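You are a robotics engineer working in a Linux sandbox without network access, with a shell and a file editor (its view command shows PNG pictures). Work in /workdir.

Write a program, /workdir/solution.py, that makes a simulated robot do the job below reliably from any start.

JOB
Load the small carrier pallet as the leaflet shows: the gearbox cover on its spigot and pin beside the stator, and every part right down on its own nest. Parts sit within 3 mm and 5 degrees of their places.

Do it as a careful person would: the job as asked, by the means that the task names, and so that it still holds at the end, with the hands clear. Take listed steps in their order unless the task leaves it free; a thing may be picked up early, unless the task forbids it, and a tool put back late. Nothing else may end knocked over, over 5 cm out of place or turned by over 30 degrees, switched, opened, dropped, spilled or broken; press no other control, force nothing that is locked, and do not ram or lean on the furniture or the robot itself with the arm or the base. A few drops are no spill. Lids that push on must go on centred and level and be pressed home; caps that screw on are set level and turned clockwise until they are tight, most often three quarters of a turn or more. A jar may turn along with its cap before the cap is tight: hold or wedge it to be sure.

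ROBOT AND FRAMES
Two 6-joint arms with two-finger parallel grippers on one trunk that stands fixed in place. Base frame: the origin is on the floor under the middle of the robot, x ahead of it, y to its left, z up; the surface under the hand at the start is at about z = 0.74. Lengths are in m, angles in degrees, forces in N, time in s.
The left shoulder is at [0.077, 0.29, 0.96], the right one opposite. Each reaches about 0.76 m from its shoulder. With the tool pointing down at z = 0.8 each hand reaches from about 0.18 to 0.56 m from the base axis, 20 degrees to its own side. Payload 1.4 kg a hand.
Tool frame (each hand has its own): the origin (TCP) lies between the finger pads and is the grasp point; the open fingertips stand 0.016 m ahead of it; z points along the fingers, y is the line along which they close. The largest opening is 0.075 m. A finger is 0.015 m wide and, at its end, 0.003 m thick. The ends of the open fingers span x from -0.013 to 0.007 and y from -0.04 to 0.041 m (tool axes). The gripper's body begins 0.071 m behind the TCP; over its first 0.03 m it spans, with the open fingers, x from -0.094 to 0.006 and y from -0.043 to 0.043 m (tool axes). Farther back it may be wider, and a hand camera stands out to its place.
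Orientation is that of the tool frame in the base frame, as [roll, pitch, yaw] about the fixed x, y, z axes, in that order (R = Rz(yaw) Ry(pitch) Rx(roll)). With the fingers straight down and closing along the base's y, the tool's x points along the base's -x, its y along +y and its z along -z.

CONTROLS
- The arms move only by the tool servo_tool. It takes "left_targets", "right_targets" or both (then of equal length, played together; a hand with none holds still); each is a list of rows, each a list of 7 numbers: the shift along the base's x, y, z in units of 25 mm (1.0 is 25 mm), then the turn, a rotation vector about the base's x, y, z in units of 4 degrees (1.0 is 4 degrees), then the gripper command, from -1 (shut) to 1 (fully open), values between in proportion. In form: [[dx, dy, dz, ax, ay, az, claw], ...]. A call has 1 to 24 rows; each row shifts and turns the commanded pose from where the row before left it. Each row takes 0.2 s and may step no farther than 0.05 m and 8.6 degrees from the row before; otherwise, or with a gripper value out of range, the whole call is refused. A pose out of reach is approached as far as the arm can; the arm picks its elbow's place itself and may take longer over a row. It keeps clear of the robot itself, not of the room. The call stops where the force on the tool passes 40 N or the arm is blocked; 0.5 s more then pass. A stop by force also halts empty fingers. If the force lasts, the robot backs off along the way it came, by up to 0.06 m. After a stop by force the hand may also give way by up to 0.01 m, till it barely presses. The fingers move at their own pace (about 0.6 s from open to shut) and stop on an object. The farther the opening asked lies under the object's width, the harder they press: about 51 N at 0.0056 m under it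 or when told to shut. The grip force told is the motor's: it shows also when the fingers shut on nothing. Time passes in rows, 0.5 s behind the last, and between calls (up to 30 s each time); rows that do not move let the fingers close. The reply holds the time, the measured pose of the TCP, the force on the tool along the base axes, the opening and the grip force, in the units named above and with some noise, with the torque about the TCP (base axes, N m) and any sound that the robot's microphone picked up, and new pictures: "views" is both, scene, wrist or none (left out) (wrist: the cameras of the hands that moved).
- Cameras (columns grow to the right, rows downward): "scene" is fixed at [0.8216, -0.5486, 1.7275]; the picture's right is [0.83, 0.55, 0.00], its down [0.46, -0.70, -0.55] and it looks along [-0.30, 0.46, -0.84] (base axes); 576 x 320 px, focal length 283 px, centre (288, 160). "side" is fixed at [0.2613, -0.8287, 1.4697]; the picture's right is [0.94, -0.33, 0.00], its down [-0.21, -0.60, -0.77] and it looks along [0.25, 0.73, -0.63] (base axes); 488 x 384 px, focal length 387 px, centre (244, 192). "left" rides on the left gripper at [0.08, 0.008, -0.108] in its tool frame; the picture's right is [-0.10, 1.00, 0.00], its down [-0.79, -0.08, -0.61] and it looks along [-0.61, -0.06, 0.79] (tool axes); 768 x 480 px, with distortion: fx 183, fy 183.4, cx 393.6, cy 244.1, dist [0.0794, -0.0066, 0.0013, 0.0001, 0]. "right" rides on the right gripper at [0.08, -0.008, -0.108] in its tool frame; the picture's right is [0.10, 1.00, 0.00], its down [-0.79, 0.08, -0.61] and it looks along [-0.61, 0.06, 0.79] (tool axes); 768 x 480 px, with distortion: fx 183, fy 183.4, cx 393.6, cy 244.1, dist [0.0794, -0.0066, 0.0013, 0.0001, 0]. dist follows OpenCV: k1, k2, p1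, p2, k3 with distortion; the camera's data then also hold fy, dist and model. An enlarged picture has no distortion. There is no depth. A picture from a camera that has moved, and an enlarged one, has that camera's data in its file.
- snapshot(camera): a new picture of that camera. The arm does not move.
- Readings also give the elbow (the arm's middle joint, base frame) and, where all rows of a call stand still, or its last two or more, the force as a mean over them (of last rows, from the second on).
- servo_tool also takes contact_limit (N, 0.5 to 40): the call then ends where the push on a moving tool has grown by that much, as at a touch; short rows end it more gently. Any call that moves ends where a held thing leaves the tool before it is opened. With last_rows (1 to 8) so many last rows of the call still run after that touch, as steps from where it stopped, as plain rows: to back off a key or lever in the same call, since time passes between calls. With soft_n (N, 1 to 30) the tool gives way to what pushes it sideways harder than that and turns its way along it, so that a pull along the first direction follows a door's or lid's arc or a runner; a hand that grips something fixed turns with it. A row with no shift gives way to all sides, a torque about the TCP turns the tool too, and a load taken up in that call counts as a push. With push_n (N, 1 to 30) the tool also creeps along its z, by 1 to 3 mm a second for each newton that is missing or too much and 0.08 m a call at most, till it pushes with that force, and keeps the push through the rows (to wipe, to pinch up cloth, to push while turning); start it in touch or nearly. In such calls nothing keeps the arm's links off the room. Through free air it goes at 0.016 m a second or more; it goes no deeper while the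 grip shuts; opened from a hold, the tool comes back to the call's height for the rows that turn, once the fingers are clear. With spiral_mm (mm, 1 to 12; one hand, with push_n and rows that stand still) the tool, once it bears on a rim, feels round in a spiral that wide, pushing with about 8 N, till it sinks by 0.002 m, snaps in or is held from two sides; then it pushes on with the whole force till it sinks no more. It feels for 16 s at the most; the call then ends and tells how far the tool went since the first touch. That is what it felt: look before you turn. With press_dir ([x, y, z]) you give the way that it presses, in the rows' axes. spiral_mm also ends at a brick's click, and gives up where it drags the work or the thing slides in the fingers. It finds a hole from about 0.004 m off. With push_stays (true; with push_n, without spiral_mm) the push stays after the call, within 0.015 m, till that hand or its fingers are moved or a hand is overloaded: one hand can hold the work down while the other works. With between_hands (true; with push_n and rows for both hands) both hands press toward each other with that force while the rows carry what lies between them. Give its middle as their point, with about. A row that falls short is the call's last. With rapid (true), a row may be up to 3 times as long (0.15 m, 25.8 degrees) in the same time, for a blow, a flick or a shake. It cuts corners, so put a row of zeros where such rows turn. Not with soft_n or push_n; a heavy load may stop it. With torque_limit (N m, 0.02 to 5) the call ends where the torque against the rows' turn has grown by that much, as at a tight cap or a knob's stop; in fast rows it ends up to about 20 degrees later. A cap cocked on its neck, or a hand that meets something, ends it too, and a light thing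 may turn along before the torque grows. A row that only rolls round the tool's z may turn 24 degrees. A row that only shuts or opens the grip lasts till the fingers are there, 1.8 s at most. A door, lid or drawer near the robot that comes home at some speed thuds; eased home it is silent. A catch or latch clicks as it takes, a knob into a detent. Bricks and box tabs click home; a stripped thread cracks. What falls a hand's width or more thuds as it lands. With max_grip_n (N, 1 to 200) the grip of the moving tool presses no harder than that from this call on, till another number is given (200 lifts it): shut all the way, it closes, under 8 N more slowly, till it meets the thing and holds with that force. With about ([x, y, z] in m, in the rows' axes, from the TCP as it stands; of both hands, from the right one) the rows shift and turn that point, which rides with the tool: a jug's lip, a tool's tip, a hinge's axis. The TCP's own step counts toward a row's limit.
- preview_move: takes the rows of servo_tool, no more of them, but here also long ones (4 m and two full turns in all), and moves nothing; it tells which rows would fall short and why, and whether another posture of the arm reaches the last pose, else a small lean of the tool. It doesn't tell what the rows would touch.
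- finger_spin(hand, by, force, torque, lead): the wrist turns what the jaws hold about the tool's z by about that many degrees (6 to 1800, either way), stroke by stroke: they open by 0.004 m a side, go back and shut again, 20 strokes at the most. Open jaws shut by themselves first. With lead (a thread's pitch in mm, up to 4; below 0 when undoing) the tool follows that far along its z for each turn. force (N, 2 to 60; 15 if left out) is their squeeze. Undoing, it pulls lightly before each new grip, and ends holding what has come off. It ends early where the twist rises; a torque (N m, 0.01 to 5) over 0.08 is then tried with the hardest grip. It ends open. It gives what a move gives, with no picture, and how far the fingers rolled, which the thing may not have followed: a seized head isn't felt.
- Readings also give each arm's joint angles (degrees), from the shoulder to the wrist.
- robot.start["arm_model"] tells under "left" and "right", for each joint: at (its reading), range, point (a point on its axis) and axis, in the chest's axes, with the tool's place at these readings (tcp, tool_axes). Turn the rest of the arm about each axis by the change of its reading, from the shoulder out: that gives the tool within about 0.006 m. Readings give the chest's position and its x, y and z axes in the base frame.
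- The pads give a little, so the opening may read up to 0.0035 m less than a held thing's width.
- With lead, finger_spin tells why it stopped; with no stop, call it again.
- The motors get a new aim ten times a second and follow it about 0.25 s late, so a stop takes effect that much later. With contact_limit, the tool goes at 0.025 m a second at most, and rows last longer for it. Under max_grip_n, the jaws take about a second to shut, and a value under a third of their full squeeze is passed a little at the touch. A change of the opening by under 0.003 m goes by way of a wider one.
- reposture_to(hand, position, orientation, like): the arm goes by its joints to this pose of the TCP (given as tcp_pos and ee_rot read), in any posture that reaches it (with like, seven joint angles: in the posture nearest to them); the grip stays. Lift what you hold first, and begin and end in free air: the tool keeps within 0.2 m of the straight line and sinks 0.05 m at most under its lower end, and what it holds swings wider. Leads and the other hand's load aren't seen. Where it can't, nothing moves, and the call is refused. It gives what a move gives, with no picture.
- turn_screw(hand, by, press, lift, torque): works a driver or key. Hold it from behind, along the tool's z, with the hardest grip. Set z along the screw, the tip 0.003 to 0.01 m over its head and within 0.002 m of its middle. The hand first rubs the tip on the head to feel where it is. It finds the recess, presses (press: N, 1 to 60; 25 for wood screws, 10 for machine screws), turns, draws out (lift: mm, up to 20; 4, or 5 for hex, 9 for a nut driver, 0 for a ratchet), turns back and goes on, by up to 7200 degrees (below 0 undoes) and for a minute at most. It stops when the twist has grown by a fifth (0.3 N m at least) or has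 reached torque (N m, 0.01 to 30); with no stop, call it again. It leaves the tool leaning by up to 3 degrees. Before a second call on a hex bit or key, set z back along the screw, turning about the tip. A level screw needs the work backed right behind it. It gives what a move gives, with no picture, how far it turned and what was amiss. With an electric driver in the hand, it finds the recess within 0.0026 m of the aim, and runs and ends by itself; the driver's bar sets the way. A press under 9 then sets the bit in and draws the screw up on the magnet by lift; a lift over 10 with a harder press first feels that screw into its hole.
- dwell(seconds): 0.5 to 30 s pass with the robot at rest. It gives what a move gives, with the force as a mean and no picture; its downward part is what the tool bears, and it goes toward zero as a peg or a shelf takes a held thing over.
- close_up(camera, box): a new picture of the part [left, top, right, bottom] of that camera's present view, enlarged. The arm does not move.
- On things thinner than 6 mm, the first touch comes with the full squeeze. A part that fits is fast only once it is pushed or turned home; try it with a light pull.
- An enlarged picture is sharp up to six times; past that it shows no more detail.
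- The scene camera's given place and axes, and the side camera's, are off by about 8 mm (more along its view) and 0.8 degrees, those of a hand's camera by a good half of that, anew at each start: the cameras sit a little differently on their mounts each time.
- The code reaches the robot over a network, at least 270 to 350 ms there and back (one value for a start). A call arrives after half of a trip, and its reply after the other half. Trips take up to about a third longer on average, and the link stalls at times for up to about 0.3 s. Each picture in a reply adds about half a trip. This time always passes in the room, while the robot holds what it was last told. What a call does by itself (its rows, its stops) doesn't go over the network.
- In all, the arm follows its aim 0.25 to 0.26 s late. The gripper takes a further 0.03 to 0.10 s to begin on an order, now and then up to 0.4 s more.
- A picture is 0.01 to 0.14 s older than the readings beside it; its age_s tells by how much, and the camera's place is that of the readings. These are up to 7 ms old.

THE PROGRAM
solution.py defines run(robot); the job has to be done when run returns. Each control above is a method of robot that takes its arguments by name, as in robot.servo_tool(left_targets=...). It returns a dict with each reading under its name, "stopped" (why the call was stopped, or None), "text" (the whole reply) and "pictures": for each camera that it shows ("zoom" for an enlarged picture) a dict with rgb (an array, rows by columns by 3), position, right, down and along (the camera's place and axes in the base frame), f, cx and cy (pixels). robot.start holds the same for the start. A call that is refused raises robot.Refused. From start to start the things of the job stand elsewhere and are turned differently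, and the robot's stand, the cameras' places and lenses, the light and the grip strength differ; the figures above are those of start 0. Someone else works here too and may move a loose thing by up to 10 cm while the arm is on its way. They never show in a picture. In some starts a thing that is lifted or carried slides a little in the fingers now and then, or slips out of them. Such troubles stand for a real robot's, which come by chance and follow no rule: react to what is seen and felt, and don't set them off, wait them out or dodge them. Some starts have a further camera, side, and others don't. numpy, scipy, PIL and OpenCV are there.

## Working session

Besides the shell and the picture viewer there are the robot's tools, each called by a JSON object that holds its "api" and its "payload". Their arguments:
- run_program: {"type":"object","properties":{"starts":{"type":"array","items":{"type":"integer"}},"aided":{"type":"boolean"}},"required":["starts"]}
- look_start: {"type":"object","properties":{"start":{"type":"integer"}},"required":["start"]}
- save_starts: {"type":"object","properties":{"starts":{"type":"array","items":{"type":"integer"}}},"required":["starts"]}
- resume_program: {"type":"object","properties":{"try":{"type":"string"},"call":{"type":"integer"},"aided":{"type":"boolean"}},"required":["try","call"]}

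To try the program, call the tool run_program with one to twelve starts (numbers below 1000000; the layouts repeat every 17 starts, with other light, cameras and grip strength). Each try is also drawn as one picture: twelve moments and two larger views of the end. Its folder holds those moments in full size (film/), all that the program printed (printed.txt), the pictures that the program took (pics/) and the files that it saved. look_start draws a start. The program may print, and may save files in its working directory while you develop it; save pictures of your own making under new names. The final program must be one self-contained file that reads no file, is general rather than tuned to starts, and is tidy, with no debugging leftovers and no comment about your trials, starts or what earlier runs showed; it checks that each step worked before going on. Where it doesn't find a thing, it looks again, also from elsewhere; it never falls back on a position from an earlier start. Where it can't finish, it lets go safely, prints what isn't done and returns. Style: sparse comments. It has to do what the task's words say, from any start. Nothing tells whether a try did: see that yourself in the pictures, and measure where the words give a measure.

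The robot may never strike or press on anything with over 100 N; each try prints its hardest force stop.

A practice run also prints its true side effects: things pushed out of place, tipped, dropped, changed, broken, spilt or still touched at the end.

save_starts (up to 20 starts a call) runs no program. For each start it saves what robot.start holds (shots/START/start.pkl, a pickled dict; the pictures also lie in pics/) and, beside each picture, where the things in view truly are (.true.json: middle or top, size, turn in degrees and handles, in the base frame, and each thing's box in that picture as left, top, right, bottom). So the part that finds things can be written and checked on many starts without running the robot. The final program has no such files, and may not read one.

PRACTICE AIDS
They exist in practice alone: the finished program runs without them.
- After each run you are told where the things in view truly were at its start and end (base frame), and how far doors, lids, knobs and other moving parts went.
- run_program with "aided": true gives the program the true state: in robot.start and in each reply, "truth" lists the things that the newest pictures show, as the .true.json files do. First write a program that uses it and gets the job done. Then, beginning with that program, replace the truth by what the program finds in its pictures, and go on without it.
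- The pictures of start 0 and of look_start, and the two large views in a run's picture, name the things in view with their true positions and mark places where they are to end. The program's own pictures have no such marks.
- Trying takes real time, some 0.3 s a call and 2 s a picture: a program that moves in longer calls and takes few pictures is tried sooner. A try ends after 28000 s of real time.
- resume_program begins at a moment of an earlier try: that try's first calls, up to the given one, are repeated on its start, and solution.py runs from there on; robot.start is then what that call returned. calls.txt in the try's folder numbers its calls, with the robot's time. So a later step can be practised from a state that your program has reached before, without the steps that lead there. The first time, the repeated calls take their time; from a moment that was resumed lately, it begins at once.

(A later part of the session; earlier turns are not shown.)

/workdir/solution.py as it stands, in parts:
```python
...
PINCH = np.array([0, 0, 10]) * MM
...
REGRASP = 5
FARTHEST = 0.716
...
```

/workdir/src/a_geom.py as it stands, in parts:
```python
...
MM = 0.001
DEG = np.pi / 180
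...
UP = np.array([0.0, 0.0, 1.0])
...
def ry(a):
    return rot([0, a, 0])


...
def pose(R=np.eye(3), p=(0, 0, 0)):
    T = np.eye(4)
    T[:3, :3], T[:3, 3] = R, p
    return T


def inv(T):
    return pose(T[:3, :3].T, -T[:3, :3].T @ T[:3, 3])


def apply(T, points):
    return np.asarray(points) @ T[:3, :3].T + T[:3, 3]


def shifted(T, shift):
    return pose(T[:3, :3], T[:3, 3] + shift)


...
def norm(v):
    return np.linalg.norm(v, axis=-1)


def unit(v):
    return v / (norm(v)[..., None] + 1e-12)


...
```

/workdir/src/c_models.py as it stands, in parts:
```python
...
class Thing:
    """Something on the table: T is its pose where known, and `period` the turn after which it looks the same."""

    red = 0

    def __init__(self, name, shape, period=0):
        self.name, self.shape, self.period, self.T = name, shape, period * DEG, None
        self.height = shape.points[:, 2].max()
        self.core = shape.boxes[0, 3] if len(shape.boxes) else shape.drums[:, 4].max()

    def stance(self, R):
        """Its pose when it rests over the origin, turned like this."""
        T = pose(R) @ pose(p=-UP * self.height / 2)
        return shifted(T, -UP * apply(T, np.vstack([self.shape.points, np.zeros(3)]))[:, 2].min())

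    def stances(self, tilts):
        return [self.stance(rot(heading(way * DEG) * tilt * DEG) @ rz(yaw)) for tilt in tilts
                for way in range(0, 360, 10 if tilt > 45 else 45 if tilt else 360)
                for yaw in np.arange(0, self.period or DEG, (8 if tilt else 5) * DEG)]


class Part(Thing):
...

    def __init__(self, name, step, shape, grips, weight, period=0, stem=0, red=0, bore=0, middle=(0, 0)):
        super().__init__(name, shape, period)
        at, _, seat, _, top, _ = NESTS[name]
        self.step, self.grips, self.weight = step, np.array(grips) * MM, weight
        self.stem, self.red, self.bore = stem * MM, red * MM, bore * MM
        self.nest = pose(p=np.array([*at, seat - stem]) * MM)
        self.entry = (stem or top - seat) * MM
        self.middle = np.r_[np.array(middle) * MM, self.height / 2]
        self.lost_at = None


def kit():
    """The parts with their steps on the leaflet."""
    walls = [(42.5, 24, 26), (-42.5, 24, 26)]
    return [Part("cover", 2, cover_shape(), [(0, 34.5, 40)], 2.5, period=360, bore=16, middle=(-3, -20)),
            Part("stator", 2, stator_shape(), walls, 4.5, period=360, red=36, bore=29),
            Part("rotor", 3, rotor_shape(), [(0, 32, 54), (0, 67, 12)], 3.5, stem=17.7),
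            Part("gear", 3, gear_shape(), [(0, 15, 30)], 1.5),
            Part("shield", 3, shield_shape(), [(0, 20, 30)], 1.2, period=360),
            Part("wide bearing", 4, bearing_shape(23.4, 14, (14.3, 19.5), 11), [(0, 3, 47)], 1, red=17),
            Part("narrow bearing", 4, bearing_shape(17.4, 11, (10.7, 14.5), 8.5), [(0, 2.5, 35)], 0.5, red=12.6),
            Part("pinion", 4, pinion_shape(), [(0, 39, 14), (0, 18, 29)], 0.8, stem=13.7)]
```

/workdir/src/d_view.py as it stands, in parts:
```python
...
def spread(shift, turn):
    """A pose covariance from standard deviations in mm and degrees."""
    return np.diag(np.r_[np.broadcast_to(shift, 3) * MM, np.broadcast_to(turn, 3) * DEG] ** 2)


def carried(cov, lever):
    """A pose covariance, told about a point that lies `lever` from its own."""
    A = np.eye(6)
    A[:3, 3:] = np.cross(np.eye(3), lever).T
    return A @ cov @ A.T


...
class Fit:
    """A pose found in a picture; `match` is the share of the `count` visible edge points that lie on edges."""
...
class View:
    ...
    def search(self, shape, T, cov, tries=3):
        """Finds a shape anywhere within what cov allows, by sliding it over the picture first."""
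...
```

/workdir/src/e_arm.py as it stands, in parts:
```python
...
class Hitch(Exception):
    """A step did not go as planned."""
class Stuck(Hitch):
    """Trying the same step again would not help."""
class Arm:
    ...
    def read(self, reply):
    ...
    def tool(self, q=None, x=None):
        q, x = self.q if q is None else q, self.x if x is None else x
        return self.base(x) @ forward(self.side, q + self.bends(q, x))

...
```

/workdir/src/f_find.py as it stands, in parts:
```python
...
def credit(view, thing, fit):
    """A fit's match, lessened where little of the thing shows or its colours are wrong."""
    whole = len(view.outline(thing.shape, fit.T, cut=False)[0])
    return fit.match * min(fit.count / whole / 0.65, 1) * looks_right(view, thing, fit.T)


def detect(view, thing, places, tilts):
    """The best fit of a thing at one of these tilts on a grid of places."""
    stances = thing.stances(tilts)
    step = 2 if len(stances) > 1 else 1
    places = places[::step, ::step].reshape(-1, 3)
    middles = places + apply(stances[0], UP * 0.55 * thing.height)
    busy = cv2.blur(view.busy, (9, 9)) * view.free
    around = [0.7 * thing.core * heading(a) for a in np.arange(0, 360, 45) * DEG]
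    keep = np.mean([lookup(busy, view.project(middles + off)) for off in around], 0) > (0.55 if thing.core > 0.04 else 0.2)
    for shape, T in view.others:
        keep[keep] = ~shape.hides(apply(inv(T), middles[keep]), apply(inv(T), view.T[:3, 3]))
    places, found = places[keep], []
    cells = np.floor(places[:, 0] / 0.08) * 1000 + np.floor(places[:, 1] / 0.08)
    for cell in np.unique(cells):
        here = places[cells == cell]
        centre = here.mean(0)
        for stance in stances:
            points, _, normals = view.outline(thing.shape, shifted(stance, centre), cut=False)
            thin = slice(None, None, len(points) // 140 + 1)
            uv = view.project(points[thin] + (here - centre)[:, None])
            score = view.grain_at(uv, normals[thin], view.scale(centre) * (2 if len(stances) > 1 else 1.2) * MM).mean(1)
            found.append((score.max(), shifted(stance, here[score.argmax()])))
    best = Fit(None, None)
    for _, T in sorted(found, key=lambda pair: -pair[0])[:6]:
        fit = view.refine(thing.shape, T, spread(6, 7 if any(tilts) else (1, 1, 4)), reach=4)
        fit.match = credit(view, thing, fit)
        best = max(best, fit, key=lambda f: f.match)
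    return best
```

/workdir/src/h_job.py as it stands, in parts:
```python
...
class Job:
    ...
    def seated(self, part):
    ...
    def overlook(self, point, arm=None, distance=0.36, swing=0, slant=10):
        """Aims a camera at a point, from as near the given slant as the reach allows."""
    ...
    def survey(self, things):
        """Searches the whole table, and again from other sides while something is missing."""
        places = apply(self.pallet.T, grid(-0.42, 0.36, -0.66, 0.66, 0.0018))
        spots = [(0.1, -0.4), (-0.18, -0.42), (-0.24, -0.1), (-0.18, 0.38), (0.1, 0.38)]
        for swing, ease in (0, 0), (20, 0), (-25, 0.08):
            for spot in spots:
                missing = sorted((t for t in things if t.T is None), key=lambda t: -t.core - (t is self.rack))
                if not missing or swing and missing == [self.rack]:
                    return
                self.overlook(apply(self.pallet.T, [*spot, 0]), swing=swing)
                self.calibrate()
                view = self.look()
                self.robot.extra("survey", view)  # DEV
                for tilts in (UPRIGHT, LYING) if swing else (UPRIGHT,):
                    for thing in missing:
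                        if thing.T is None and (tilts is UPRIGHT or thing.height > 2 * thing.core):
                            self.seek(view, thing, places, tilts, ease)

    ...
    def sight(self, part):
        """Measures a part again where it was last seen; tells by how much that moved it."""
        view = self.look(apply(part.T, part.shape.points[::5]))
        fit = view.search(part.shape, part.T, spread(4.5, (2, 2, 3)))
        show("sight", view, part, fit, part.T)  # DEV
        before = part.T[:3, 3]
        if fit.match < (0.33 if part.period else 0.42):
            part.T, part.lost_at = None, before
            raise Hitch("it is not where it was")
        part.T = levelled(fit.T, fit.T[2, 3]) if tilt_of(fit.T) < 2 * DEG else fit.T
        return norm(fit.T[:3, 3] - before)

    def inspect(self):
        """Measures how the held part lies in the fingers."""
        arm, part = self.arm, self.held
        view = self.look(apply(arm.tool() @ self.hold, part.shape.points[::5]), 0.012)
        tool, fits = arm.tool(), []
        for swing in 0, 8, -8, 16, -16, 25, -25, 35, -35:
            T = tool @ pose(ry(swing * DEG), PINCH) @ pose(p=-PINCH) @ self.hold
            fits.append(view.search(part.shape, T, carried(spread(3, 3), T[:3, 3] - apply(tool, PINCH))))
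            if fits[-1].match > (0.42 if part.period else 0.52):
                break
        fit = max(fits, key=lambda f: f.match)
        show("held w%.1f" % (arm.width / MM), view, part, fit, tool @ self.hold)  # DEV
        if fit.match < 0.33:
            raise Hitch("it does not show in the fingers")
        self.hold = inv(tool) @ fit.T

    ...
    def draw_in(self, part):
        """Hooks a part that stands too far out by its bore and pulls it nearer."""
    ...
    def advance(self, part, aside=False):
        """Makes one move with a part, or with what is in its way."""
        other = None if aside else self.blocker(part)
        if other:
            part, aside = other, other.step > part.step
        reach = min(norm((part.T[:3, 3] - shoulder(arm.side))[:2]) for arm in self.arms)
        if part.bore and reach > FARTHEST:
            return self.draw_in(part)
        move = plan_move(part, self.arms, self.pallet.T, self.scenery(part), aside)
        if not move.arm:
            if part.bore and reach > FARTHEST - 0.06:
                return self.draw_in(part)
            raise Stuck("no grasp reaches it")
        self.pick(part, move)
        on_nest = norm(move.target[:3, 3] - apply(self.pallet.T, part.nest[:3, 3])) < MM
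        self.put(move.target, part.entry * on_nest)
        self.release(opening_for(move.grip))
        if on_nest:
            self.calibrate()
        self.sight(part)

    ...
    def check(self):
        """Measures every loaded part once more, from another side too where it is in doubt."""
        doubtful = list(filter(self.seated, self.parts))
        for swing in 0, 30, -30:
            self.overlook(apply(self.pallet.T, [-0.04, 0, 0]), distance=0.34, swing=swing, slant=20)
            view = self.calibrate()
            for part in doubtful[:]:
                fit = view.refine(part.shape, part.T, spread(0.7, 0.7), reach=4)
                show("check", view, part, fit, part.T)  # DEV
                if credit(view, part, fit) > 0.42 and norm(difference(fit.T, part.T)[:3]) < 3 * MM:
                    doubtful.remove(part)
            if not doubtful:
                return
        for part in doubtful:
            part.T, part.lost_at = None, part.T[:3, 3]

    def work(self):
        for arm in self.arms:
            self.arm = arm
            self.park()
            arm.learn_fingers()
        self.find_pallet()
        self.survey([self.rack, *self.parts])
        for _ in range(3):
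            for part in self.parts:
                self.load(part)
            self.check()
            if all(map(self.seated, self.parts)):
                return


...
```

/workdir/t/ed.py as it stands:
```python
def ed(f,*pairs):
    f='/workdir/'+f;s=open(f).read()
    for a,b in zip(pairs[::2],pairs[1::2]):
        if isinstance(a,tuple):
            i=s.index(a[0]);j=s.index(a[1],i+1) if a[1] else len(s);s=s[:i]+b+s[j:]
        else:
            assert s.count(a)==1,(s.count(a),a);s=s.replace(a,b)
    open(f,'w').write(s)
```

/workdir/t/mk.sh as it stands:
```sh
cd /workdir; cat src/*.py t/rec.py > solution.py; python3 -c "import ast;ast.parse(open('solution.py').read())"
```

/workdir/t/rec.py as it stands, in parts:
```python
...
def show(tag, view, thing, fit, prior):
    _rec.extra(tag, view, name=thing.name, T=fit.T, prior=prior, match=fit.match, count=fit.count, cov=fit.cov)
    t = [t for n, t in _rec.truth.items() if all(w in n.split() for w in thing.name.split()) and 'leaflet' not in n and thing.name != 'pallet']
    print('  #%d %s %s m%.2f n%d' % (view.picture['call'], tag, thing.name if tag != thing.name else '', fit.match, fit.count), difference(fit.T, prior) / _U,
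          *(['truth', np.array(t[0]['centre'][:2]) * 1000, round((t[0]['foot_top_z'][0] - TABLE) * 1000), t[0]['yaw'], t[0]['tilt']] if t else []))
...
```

```bash
cd /workdir && cat > /tmp/e.py <<'E'
exec(open('/workdir/t/ed.py').read())
ed('src/c_models.py',
'''    """Something on the table: T is its pose where known, and `period` the turn after which it looks the same."""
''','''    """T is its pose where known, `period` the turn after which it looks the same, `usual` how well it matches."""
''',
'''    def __init__(self, name, shape, period=0):
        self.name, self.shape, self.period, self.T = name, shape, period * DEG, None
''','''    def __init__(self, name, shape, period=0, usual=0.65):
        self.name, self.shape, self.period, self.usual, self.T = name, shape, period * DEG, usual, None
''',
'''bore=0, middle=(0, 0)):
        super().__init__(name, shape, period)''','''bore=0, middle=(0, 0), usual=0.65):
        super().__init__(name, shape, period, usual)''',
'bore=16, middle=(-3, -20))','bore=16, middle=(-3, -20), usual=0.49)','1.2, period=360)','1.2, period=360, usual=0.56)','stem=13.7)','stem=13.7, usual=0.6)')
ed('src/f_find.py','''    for shape, T in view.others:
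        keep[keep]''','''    keep &= norm(places - view.T[:3, 3]) < 0.6
    for shape, T in view.others:
        keep[keep]''',
'fit.count / whole / 0.65','fit.count / max(whole, 120) / 0.65',
'''def detect(view''','''def track(view, thing, guesses):
    """The best fit round a series of guessed poses with their covariances; a good one ends the series."""
    best = Fit(None, None)
    for T, cov in guesses:
        best = max(best, view.search(thing.shape, T, cov), key=lambda fit: fit.match)
        if best.match > 0.92 * thing.usual:
            break
    return best


def detect(view''')
ed('src/h_job.py',
'[(0.1, -0.4), (-0.18, -0.42), (-0.24, -0.1), (-0.18, 0.38), (0.1, 0.38)]','[(0.08, -0.38), (-0.1, -0.44), (-0.25, -0.42), (-0.29, -0.12), (-0.25, 0.35), (0.08, 0.38), (-0.1, 0.44), (-0.29, 0.12)]',
'self.overlook(apply(self.pallet.T, [*spot, 0]), swing=swing)','self.overlook(apply(self.pallet.T, [*spot, 0]), distance=0.38, swing=swing)',
'''        fit = view.search(part.shape, part.T, spread(4.5, (2, 2, 3)))
        show("sight", view, part, fit, part.T)  # DEV
        before = part.T[:3, 3]
        if fit.match < (0.33 if part.period else 0.42):
''','''        before = part.T[:3, 3]
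        ray = unit(before - view.T[:3, 3])
        fit = track(view, part, [(part.T, spread(1.5, 1))] + [(shifted(part.T, ray * depth), spread(4.5, (2, 2, 3)))
                                                              for depth in (0, 0.007, -0.007)])
        show("sight", view, part, fit, part.T)  # DEV
        if fit.match < 0.7 * part.usual:
''',
('        tool, fits = arm.tool(), []','        self.hold = inv(tool) @ fit.T'),'''        tool = arm.tool()
        guesses = [(tool @ self.hold, spread(1, 0.7))]
        for swing in 0, 5, -5, 10, -10, 16, -16, 24, -24, 34, -34:
            T = tool @ pose(ry(swing * DEG), PINCH) @ pose(p=-PINCH) @ self.hold
            guesses += [(shifted(T, -UP * drop), carried(spread(3, 3), T[:3, 3] - apply(tool, PINCH))) for drop in (0, 0.006)]
        fit = track(view, part, guesses)
        show("held w%.1f" % (arm.width / MM), view, part, fit, tool @ self.hold)  # DEV
        if fit.match < 0.62 * part.usual:
            raise Hitch("it does not show in the fingers")
''',
'''        if not move.arm:
            if part.bore and reach > FARTHEST - 0.06:
                return self.draw_in(part)
            raise Stuck("no grasp reaches it")
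''','''        if part.bore and reach > FARTHEST - 0.06 and move.cost > 4.5 * REGRASP:
            return self.draw_in(part)
        if not move.arm:
            raise Stuck("no grasp reaches it")
''',
'''            if all(map(self.seated, self.parts)):
                return
''','''            left = [part for part in self.parts if not self.seated(part)]
            if not left:
                return
            for part in left:
                part.lose()
''','''            part.T, part.lost_at = None, before
''','''            part.lose()
''','''        for part in doubtful:
            part.T, part.lost_at = None, part.T[:3, 3]
''','''        for part in doubtful:
            part.lose()
''')
ed('src/c_models.py','''        self.lost_at = None
''','''        self.lost_at = None

    def lose(self):
        if self.T is not None:
            self.T, self.lost_at = None, self.T[:3, 3]
''')
ed('src/f_find.py','''    best = Fit(None, None)
    for T, cov in guesses:''','''    best = Fit(*guesses[0])
    for T, cov in guesses:''')
E
python3 /tmp/e.py; sh t/mk.sh; (python3 t/pl.py "cover stator" 0 1 3 4 5 6 7 8 > /tmp/a.txt & python3 t/pl.py "cover stator" 10 11 12 13 14 15 16 > /tmp/b.txt; wait); cat /tmp/a.txt /tmp/b.txt | sed 's/  */ /g;s/\. / /g;s/\[ /[/g;s/plan //' | awk '$4+0>6 || /inf/'
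```

```text
0 r703 stator 27.5/11.8 here 9.6 right tilt 60 [-42 26.] [20 -420 0 0.] [5 75 43 7 34 23.] [4 50 87 24 59 70.]
1 r566 cover 11.8/2.5 here 0.8 left tilt 30 [0 40.] [-40 360 0 90.] [3 57 62 33 -15 -28.] [7 46 81 44 29 75.]
1 r701 stator 6.9/6.2 here 4.3 right tilt 55 [-42 26.] [69 -105 27 0.] [-14 73 45 6 14 10.] [12 45 95 -17 10 7.]
3 r687 stator 16.2/4.9 here 2.8 right tilt 55 [-42 26.] [20 -420 0 15.] [-6 68 55 0 9 6.] [3 50 85 27 54 70.]
4 r576 cover 7.2/1.2 here 0.9 left tilt 25 [0 40.] [69 105 38 0.] [78 69 44 57 23 -111.] [26 42 88 59 -24 64.]
5 r694 cover 15.1/4.5 here 3.1 left tilt 60 [0 40.] [69 105 38 0.] [-2 76 40 7 -32 -21.] [-8 64 51 29 53 50.]
5 r651 stator 14.2/4.0 here 1.9 right tilt 45 [42 26.] [-40 -420 0 20.] [-8 66 51 23 -28 -31.] [-3 54 74 34 42 65.]
7 r612 stator 13.0/3.2 here 1.4 right tilt 35 [42 26.] [-40 -480 0 10.] [-21 62 55 32 -22 -34.] [-18 59 60 38 29 51.]
10 r703 cover 7.0/5.3 here 4.2 left tilt 60 [0 40.] [69 105 38 0.] [11 71 53 -6 -6 -4.] [-1 47 90 -10 37 26.]
10 r688 stator 16.7/5.1 here 2.8 right tilt 55 [-42 26.] [20 -480 0 0.] [-4 68 54 1 13 9.] [2 49 86 25 53 68.]
12 r588 stator 12.3/3.2 here 1.0 right tilt 30 [-42 26.] [20 -420 0 15.] [-7 60 59 29 4 8.] [-5 51 74 42 28 68.]
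13 r707 cover 19.4/6.3 here 4.4 left tilt 60 [0 40.] [20 420 0 80.] [8 72 50 -4 -6 -4.] [26 59 73 2 46 37.]
13 r728 stator inf/inf here inf
14 r668 stator 16.8/4.5 here 2.2 right tilt 50 [42 26.] [-40 -420 0 -90.] [5 65 57 6 -12 -11.] [-16 51 81 59 -50 -107.]
15 r712 cover 19.2/7.1 here 5.1 left tilt 60 [0 40.] [20 360 0 65.] [4 74 46 -3 1 0.] [11 48 100 -27 23 14.]
16 r704 cover 19.4/5.4 here 4.3 left tilt 60 [0 40.] [-100 480 0 -65.] [12 71 52 -6 -1 -1.] [20 44 100 3 -55 -54.]
16 r653 stator 14.6/4.2 here 1.9 right tilt 45 [-42 26.] [20 -420 0 0.] [4 65 55 14 15 15.] [6 51 77 41 44 78.]
```

```bash
cd /workdir; ls; wc -l src/*.py; cat t/mk.sh; cat t/s.sh; ls runs | tail -30
```

```text
pics
runs
shots
solution.py
src
start0
t
  154 src/a_geom.py
   96 src/b_shape.py
  181 src/c_models.py
  181 src/d_view.py
  237 src/e_arm.py
   92 src/f_find.py
  144 src/g_plan.py
  423 src/h_job.py
 1508 total
cd /workdir; cat src/*.py t/rec.py > solution.py; python3 -c "import ast;ast.parse(open('solution.py').read())"
#!/bin/sh
# summary of the latest run of each given start
for s in "$@"; do d=$(ls -d /workdir/runs/*_start$s | tail -1); echo "== $d"; grep -v -e '  tap' -e '  down' -e '^  #' -e '  slid' -e '  shut' $d/out.txt | sed 's/stopped in row//;s/(the readings.*one//;s/; the commanded.*one//;s/\. / /g' | sed '/^plan/s/\] \[[^]]*\] \[[^]]*\]$/]/' | cut -c1-150 | head -${N:-40}; done
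007_start12
008_start0
008_start5
009_start1
009_start7
010_start3
010_start6
011_start3
011_start4
011_start6
011_start9
012_start11
012_start7
013_start12
013_start14
014_start14
014_start2
014_start3
014_start6
015_start1
016_start1
017_start1
018_start14
018_start2
018_start3
018_start6
019_start0
019_start3
019_start6
019_start9
```

```bash
cd /workdir; cat src/a_geom.py src/b_shape.py src/c_models.py
```

```text
from collections import namedtuple
from contextlib import suppress

import cv2
import numpy as np
from scipy.spatial.transform import Rotation

MM = 0.001
DEG = np.pi / 180
TABLE = 0.74
UP = np.array([0.0, 0.0, 1.0])


# ---------------------------------------------------------------- geometry

def rot(vector):
    return cv2.Rodrigues(np.asarray(vector, float))[0]


def rotvec(R):
    return Rotation.from_matrix(R).as_rotvec()


def rx(a):
    return rot([a, 0, 0])


def ry(a):
    return rot([0, a, 0])


def rz(a):
    return rot([0, 0, a])


def pose(R=np.eye(3), p=(0, 0, 0)):
    T = np.eye(4)
    T[:3, :3], T[:3, 3] = R, p
    return T


def inv(T):
    return pose(T[:3, :3].T, -T[:3, :3].T @ T[:3, 3])


def apply(T, points):
    return np.asarray(points) @ T[:3, :3].T + T[:3, 3]


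def shifted(T, shift):
    return pose(T[:3, :3], T[:3, 3] + shift)


def nudged(T, step):
    return pose(rot(step[3:6]) @ T[:3, :3], T[:3, 3] + step[:3])


def difference(A, B):
    """The step (shift, turn) that takes pose B to pose A."""
    return np.r_[A[:3, 3] - B[:3, 3], rotvec(A[:3, :3] @ B[:3, :3].T)]


def norm(v):
    return np.linalg.norm(v, axis=-1)


def unit(v):
    return v / (norm(v)[..., None] + 1e-12)


def wrap(a, period=2 * np.pi):
    return (a + period / 2) % period - period / 2


def heading(a):
    return np.array([np.cos(a), np.sin(a), 0])


def bearing_of(v):
    return np.arctan2(v[1], v[0])


def yaw_of(T):
    return np.arctan2(T[1, 0] - T[0, 1], T[0, 0] + T[1, 1])


def tilt_of(T):
    return np.arccos(np.clip(T[2, 2], -1, 1))


# -------------------------------------------------------------- kinematics

SHOULDER_OUT, UPPER_ARM, FOREARM, ELBOW_BEND = 0.02, 0.264, np.hypot(0.245, 0.06), np.arctan2(0.06, 0.245)
WRIST, FLANGE_TO_TCP = 0.074, np.array([0.044, 0, 0.1663])
Q_MIN = np.array([-148, -88, 22, -88, -88, -118]) * DEG
Q_MAX = np.array([148, 118, 175, 88, 88, 118]) * DEG
STRAIGHTEST = 36 * DEG  # With a straighter elbow the arm gets hard to steer.


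def shoulder(side):
    return np.array([0.06, 0.3 if side == "left" else -0.3, 0.96])


def frames(side, q):
    """The six joint frames and the tool frame."""
    steps = [(rz(q[0]), shoulder(side)), (ry(q[1]), [SHOULDER_OUT, 0, 0]), (ry(q[2]), [0, 0, UPPER_ARM]),
             (ry(q[3]), [-0.06, 0, 0.245]), (rx(q[4]), [0, 0, WRIST]), (rz(q[5]), [0, 0, 0]),
             (np.eye(3), FLANGE_TO_TCP)]
    chain = [np.eye(4)]
    for step in steps:
        chain.append(chain[-1] @ pose(*step))
    return chain[1:]


def forward(side, q):
    return frames(side, q)[-1]


def jacobian(side, q, point=(0, 0, 0)):
    chain = frames(side, q)
    axes = np.array([F[:3, k] for F, k in zip(chain, (2, 1, 1, 1, 0, 2))])
    levers = apply(chain[-1], point) - np.array([F[:3, 3] for F in chain[:6]])
    return np.vstack([np.cross(axes, levers).T, axes.T])


def weight_torques(side, q):
    """The torques that the links' weights put on the joints."""
    chain = frames(side, q)[:6]
    masses = np.array([0, 1.3, 1.0, 0.45, 0.37, 0.7])
    middles = np.array([apply(F, c) for F, c in zip(chain, np.c_[[0, 0, -0.05, 0, 0, 0], np.zeros(6), [0, 0.13, 0.12, 0.05, 0.03, 0.08]])])
    moments = np.array([masses[j:] @ (middles[j:] - chain[j][:3, 3]) for j in range(6)])
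    axes = np.array([F[:3, k] for F, k in zip(chain, (2, 1, 1, 1, 0, 2))])
    return 9.81 * (moments[:, 0] * axes[:, 1] - moments[:, 1] * axes[:, 0])


def inverse(side, T):
    """Joint angles of one or many tool poses; out of reach, the elbow comes out straight."""
    x, y, z = np.moveaxis(T[..., :3, 3] - T[..., :3, :3] @ FLANGE_TO_TCP - shoulder(side), -1, 0)
    q0 = np.arctan2(y, x)
    c, s = np.cos(q0)[..., None], np.sin(q0)[..., None]
    ahead, across = c * T[..., 0, :] + s * T[..., 1, :], c * T[..., 1, :] - s * T[..., 0, :]
    pitch = np.arctan2(ahead[..., 2], T[..., 2, 2]) % (2 * np.pi)
    q4, q5 = -np.arcsin(np.clip(across[..., 2], -1, 1)), np.arctan2(across[..., 0], across[..., 1])
    out, up = np.hypot(x, y) - SHOULDER_OUT - WRIST * np.sin(pitch), z - WRIST * np.cos(pitch)
    c = (out ** 2 + up ** 2 - UPPER_ARM ** 2 - FOREARM ** 2) / (2 * UPPER_ARM * FOREARM)
    bend = np.arccos(np.clip(c, -1, 1))
    q1 = np.arctan2(out, up) - np.arctan2(FOREARM * np.sin(bend), UPPER_ARM + FOREARM * np.cos(bend))
    q2 = bend + ELBOW_BEND
    return np.stack([q0, q1, q2, pitch - q1 - q2, q4, q5], -1)


def tool_axes(yaw, tilt=0.0):
    """Fingers closing level, pointing down but for a tilt toward the yaw's heading."""
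    return rz(yaw) @ ry(np.pi - tilt)


# ------------------------------------------------------------------ shapes

class Shape:
    """The edges of a thing and the solids that hide them; built in mm, kept in m."""

    def __init__(self, spacing=2.5):
        self.spacing = spacing
        self.points, self.tangents = np.zeros((0, 3)), np.zeros((0, 3))
        self.sides, self.drums, self.boxes = np.zeros((0, 4)), np.zeros((0, 6)), np.zeros((0, 6))

    def _edge(self, points, tangents):
        self.points = np.vstack([self.points, points * MM])
        self.tangents = np.vstack([self.tangents, tangents])
        return self

    def ring(self, r, z, at=(0, 0), arc=(0, 360)):
        share = (arc[1] - arc[0]) / 360
        n = int(np.ceil(share * np.clip(2 * np.pi * r / self.spacing, 10, 72)))
        a = (arc[0] + (np.arange(n) + 0.5) / n * share * 360) * DEG
        c, s = np.cos(a), np.sin(a)
        return self._edge(np.c_[at[0] + r * c, at[1] + r * s, 0 * a + z], np.c_[-s, c, 0 * a])

    def path(self, corners, sparse=1):
        corners = np.array(corners, float)
        for a, b in zip(corners, corners[1:]):
            n = max(int(norm(b - a) / self.spacing / sparse), 1)
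            self._edge(a + np.outer((np.arange(n) + 0.5) / n, b - a), np.tile(unit(b - a), (n, 1)))
        return self

    def solid(self, r, z0, z1, at=(0, 0), bore=0):
        self.drums = np.vstack([self.drums, np.array([*at, z0, z1, r, bore]) * MM])
        return self

    def wall(self, r, z0, z1, at=(0, 0)):
        n = max(int((z1 - z0) / self.spacing), 1)
        for z in z0 + (np.arange(n) + 0.5) / n * (z1 - z0):
            self.sides = np.vstack([self.sides, np.array([[*at, z, r], [*at, z, -r]]) * MM])
        return self

    def drum(self, r, z0, z1, at=(0, 0), bore=0, chamfer=0):
        self.solid(r, z0, z1 - chamfer, at, bore).wall(r, z0, z1 - chamfer, at).ring(r, z0, at).ring(r, z1 - chamfer, at)
        if chamfer:
            self.solid(r - chamfer, z0, z1, at).ring(r - chamfer, z1, at)
        return self.ring(bore, z1, at) if bore else self

    def box(self, x0, x1, y0, y1, z0, z1):
        self.boxes = np.vstack([self.boxes, np.array([x0, y0, z0, x1, y1, z1]) * MM])
        return self

    def block(self, x0, x1, y0, y1, z0, z1):
        top = [(x0, y0, z1), (x1, y0, z1), (x1, y1, z1), (x0, y1, z1), (x0, y0, z1)]
        return self.box(x0, x1, y0, y1, z0, z1).path(top, sparse=3)

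    def hides(self, points, eye, skin=-0.3 * MM):
        """Which points lie behind the solids, seen from the eye (all in the shape's frame)."""
        ray = (eye - points + 1e-9)[:, None, :]
        hidden = np.zeros(len(points), bool)
        if len(self.drums):
            D = self.drums
            za, zb = [(z - points[:, 2:]) / ray[..., 2] for z in (D[:, 2] - skin, D[:, 3] + skin)]
            t0, t1 = np.maximum(np.minimum(za, zb), 0), np.minimum(np.maximum(za, zb), 1)
            off, run = points[:, None, :2] - D[:, :2], ray[..., :2]
            a, b, c = (run * run).sum(-1), (off * run).sum(-1), (off * off).sum(-1)
            near, first, last = [a * t * t + 2 * b * t + c for t in (np.clip(-b / a, t0, t1), t0, t1)]
            in_bore = (D[:, 5] > 0) & (np.maximum(first, last) < (D[:, 5] - skin) ** 2)
            hidden |= ((t1 > t0) & (near < (D[:, 4] + skin) ** 2) & ~in_bore).any(1)
        if len(self.boxes):
            ta, tb = [(c - points[:, None]) / ray for c in (self.boxes[:, :3] - skin, self.boxes[:, 3:] + skin)]
            hidden |= (np.maximum(np.minimum(ta, tb).max(-1), 0) < np.minimum(np.maximum(ta, tb).min(-1), 1)).any(1)
        return hidden

    def distance(self, points):
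        """How far points lie outside the solids."""
        P, D, B = points[:, None], self.drums, self.boxes
        out = np.hypot(P[..., 0] - D[:, 0], P[..., 1] - D[:, 1]) - D[:, 4]
        over = np.maximum(P[..., 2] - D[:, 3], D[:, 2] - P[..., 2])
        gaps = [norm(np.maximum(g, 0)) + np.minimum(g.max(-1), 0)
                for g in (np.stack([out, over], -1), np.maximum(B[:, :3] - P, P - B[:, 3:]))]
        return np.hstack(gaps).min(1)

    def skin(self):
        """Points on the outside of the drums, as spheres without a radius."""
        points = np.array([[x, y, z] + r * heading(a) for x, y, z0, z1, r, _ in self.drums for z in (z0, z1)
                           for a in np.linspace(0, 2 * np.pi, int(np.clip(r / 0.002, 3, 18)), endpoint=False)])
        return np.pad(points[self.distance(points) > -1e-4], ((0, 0), (0, 1)))

    def edges(self, eye):
        """All edge points and their tangents, with the drums' silhouettes as seen from the eye."""
        r, to_eye = self.sides[:, 3:], eye[:2] - self.sides[:, :2]
        lean = np.minimum(abs(r) / norm(to_eye)[:, None], 1)
        way = unit(to_eye)
        rim = self.sides[:, :2] + abs(r) * lean * way + r * np.sqrt(1 - lean ** 2) * way[:, ::-1] * [-1, 1]
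        return (np.vstack([self.points, np.c_[rim, self.sides[:, 2]]]),
                np.vstack([self.tangents, np.tile(UP, (len(rim), 1))]))


# ------------------------------------------------------------------ models

PLATE, RAIL, PLATE_HALF = 22.7, 16.5, np.array([144.7, 188.6])
# Nests in mm: place, pad radius, pad top, spigot radius (a cup's bore), spigot top, chamfer.
NESTS = {"cover": ((68.7, 105.05), 23.8, 37.9, 9.55, 53.4, 3), "stator": ((68.7, -104.9), 47.8, 27.1, 28.4, 38.5, 3),
         "rotor": ((-83, -69.95), 17.9, 41.7, 8.1, 0, 0), "gear": ((-51, 8.1), 15.9, 29.9, 7.43, 46.4, 2),
         "shield": ((-75, 118.1), 25.8, 33.9, 6.9, 46.45, 2), "wide bearing": ((-49.1, -147.9), 14.9, 30, 9.96, 41.45, 2),
         "narrow bearing": ((-113, -147.95), 11.9, 30.1, 7.46, 39.4, 2), "pinion": ((-114.9, 8.1), 15.9, 37.7, 6.1, 0, 0),
         "pin": ((44.05, 7), 8.7, 38, 2.15, 47.5, 2)}
RAILS = [(-109.8, 109.8, 191, 206.7), (-109.8, 109.8, -206.7, -191), (145.7, 159.5, -60.4, 60.4), (-159.5, -145.7, -60.4, 60.4)]


def pallet_shape():
    s = Shape(3).block(*np.outer(PLATE_HALF, [-1, 1]).ravel(), 0, PLATE)
    for at, pad, seat, radius, top, chamfer in NESTS.values():
        s.drum(pad, PLATE, seat, at, bore=0 if top else radius)
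        if top:
            s.drum(radius, seat, top, at, chamfer=chamfer)
    for at in (125.35, 125.66), (26.1, 147.8):
        s.drum(6.8, PLATE, 37.8, at)
    for rail in RAILS:
        s.block(*rail, 0, RAIL)
    for a in -1, 1:
        for b in -1, 0, 1:
            s.drum(3.56, PLATE, 26.3, (b * 133.4, a * 178.2))
        for b in -1, 1:
            s.drum(3.56, RAIL, 20, (b * 84.5, a * 198.7)).drum(3.56, RAIL, 20, (a * 152, b * 40))
    return s


def lugged_rim(s, radius, z, lugs, tip, half):
    """A round rim with pointed lugs, which are listed counter-clockwise."""
    angles = np.unwrap([np.arctan2(y, x) for x, y in lugs + lugs[:1]]) / DEG
    for lug, a, b in zip(np.array(lugs), angles, angles[1:]):
        ends = []
        for way in -1, 1:
            foot = radius * heading((a + way * half) * DEG)[:2]
            turn = bearing_of(foot - lug) - way * np.arccos(tip / norm(foot - lug))
            s.path([(*foot, z), (*(lug + tip * heading(turn)[:2]), z)])
            ends.append(a + wrap(turn - a * DEG) / DEG)
        s.ring(tip, z, lug, ends).ring(radius, z, arc=(a + half, b - half))


def cover_shape():
    s = Shape().solid(59, 0, 18).solid(40, 0, 25).solid(28, 0, 18, (-22, -75)).solid(24, 0, 18, (0, -82))
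    s.solid(24, 0, 18, (-34, -45)).drum(19.9, 29.5, 45, bore=16.2).ring(4.2, 24.4, (-24.4, -97.5))
    for at in [(64.7, -6.9), (51.2, -40.2), (29.4, -108.6), (-25, -107.1), (-54.8, -84.7), (-61, -26.5), (-59.8, 26.7),
               (-36.5, 54.2), (-2.3, 65.3), (32.7, 56.5), (57.4, 30.6)]:
        s.drum(5.3, 0.7, 18.4, at, bore=1.8)
    s.ring(10, 23.5, (5.4, -79.3), (-85, 95)).ring(10, 23.5, (-28.8, -81.4), (95, 275))
    for y in -10, 10:
        s.path([(5.4, y - 79.3, 23.5), (-28.8, y - 81.4, 23.5)])
    return s.path([(-20, 20.4, 31.2), (-56.1, 20.4, 31.2), (-56.1, -17.8, 31.2), (-20, -17.8, 31.2)])


STATOR_LUGS = [(52.0, -42.7), (32.2, 57.3), (-49.3, 37.6), (-46.1, -56.2)]


def stator_shape():
    s = Shape().solid(52, 0, 40, bore=29).solid(55.2, 37.6, 41.2, bore=29).solid(40, 41, 44, bore=29).ring(43.6, 41.2).ring(52.6, 2.6)
    for z in 37.6, 41.2:
        lugged_rim(s, 55.5, z, STATOR_LUGS, 4.4, 14.3)
    for lug in np.array(STATOR_LUGS):
        s.solid(4, 37.6, 41.2, lug).solid(7.5, 37.6, 41.2, lug * (0.5 + 26 / norm(lug)))
        for z in 37.5, 38.5, 39.5:
            s.wall(4.4, z, z + 1.8, lug)
    for z in 11.2, 20.1, 29:
        s.ring(54.1, z).ring(54.1, z - 1.3).solid(53.5, z - 1.2, z - 0.2).wall(52.6, z + 1, z + 6.5)
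    for a in np.arange(6) * 60 - 4.4:
        s.ring(47.8, 41.2, arc=(a + 11, a + 49)).ring(50.7, 41.2, arc=(a + 11, a + 49))
    return s.wall(52.6, 3, 8.5)


def shield_shape():
    s = Shape().solid(50.1, 0, 15).drum(14.8, 14.1, 32, bore=7.5).ring(42.3, 15.5)
    lugs = [(57.2, -15.7), (27.4, 47.1), (-34.2, 48.6), (-54.2, 7.4), (-34.3, -48.8), (31.7, -44.8)]
    lugged_rim(s, 50.6, 15.5, lugs, 4.1, 11.1)
    lugged_rim(s, 50.4, 3.3, lugs, 4.1, 11.1)
    for lug in np.array(lugs):
        s.ring(3.5, 16.3, lug).solid(3.7, 0, 15.2, lug).solid(7, 0, 15.2, lug * (1 - 6 / norm(lug)))
    return s


def rotor_shape():
    return Shape(2).drum(8, 1, 22.4).drum(27, 22.4, 55.5).solid(11.5, 55.5, 63.5).drum(6, 63.5, 84, chamfer=1)


def gear_shape():
    return Shape(2).solid(29, 0, 10).ring(25.4, 11.7).drum(15, 12.4, 26, bore=8.5, chamfer=0.5)


def pinion_shape():
    s = Shape(1.5).drum(6, 1, 15).solid(14.5, 16, 30).solid(11.3, 15, 33.2)
    return s.ring(11.3, 33.2).drum(6.95, 33.2, 60, chamfer=1)


def bearing_shape(radius, height, seal, bore):
    s = Shape(2).drum(radius, 0.8, height, bore=bore, chamfer=0.8)
    return s.ring(seal[0], height - 0.35).ring(seal[1], height)


FINGER = np.array([[8.2, 21.3, -50], [8, 6.4, -13.6], [7.7, 1.75, 14], [6.5, 1.5, 15.7], [5.8, -0.1, 16.1], [-8, -0.2, 15],
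                   [-48.1, 1.8, -32]])


def fingers_shape(width):
    s = Shape(2)
    for side in -1, 1:
        s.path((FINGER + [0, width / 2 / MM, 0]) * [1, side, 1])
    return s


def rack_shape():
    s = Shape(1).block(-16, 16, -55.5, 55.5, 0, 24).block(-16, 16, -70.5, 70.5, 0, 4.5)
    return s.drum(3.6, 4.5, 8, (0, -64.3)).drum(3.6, 4.5, 8, (0, 64.3))


def leaflet_shape():
    s = Shape(5).path([(152, 215, 265), (0, 215, 2), (0, -215, 2), (152, -215, 265), (152, 215, 265)])
    for step in range(8):
        s.box(step * 19 - 4, 193, -218, 218, 0, 20 + step * 35)
    return s


def trunk_shape():
    """The robot's beam and shoulders, with the margin that it keeps from itself."""
    return Shape(50).block(-150, 165, -460, 460, 0, 915).block(-150, 130, -370, 370, 0, 1000)


class Thing:
    """T is its pose where known, `period` the turn after which it looks the same, `usual` how well it matches."""

    red = 0

    def __init__(self, name, shape, period=0, usual=0.65):
        self.name, self.shape, self.period, self.usual, self.T = name, shape, period * DEG, usual, None
        self.height = shape.points[:, 2].max()
        self.core = shape.boxes[0, 3] if len(shape.boxes) else shape.drums[:, 4].max()

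    def stance(self, R):
        """Its pose when it rests over the origin, turned like this."""
        T = pose(R) @ pose(p=-UP * self.height / 2)
        return shifted(T, -UP * apply(T, np.vstack([self.shape.points, np.zeros(3)]))[:, 2].min())

    def stances(self, tilts):
        return [self.stance(rot(heading(way * DEG) * tilt * DEG) @ rz(yaw)) for tilt in tilts
                for way in range(0, 360, 10 if tilt > 45 else 45 if tilt else 360)
                for yaw in np.arange(0, self.period or DEG, (8 if tilt else 5) * DEG)]


class Part(Thing):
    """Grips are (distance from the axis, the fingers' lowest height, width); all lengths are given in mm."""

    def __init__(self, name, step, shape, grips, weight, period=0, stem=0, red=0, bore=0, middle=(0, 0), usual=0.65):
        super().__init__(name, shape, period, usual)
        at, _, seat, _, top, _ = NESTS[name]
        self.step, self.grips, self.weight = step, np.array(grips) * MM, weight
        self.stem, self.red, self.bore = stem * MM, red * MM, bore * MM
        self.nest = pose(p=np.array([*at, seat - stem]) * MM)
        self.entry = (stem or top - seat) * MM
        self.middle = np.r_[np.array(middle) * MM, self.height / 2]
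        self.lost_at = None

    def lose(self):
        if self.T is not None:
            self.T, self.lost_at = None, self.T[:3, 3]


def kit():
    """The parts with their steps on the leaflet."""
    walls = [(42.5, 24, 26), (-42.5, 24, 26)]
    return [Part("cover", 2, cover_shape(), [(0, 34.5, 40)], 2.5, period=360, bore=16, middle=(-3, -20), usual=0.49),
            Part("stator", 2, stator_shape(), walls, 4.5, period=360, red=36, bore=29),
            Part("rotor", 3, rotor_shape(), [(0, 32, 54), (0, 67, 12)], 3.5, stem=17.7),
            Part("gear", 3, gear_shape(), [(0, 15, 30)], 1.5),
            Part("shield", 3, shield_shape(), [(0, 20, 30)], 1.2, period=360, usual=0.56),
            Part("wide bearing", 4, bearing_shape(23.4, 14, (14.3, 19.5), 11), [(0, 3, 47)], 1, red=17),
            Part("narrow bearing", 4, bearing_shape(17.4, 11, (10.7, 14.5), 8.5), [(0, 2.5, 35)], 0.5, red=12.6),
            Part("pinion", 4, pinion_shape(), [(0, 39, 14), (0, 18, 29)], 0.8, stem=13.7, usual=0.6)]
```

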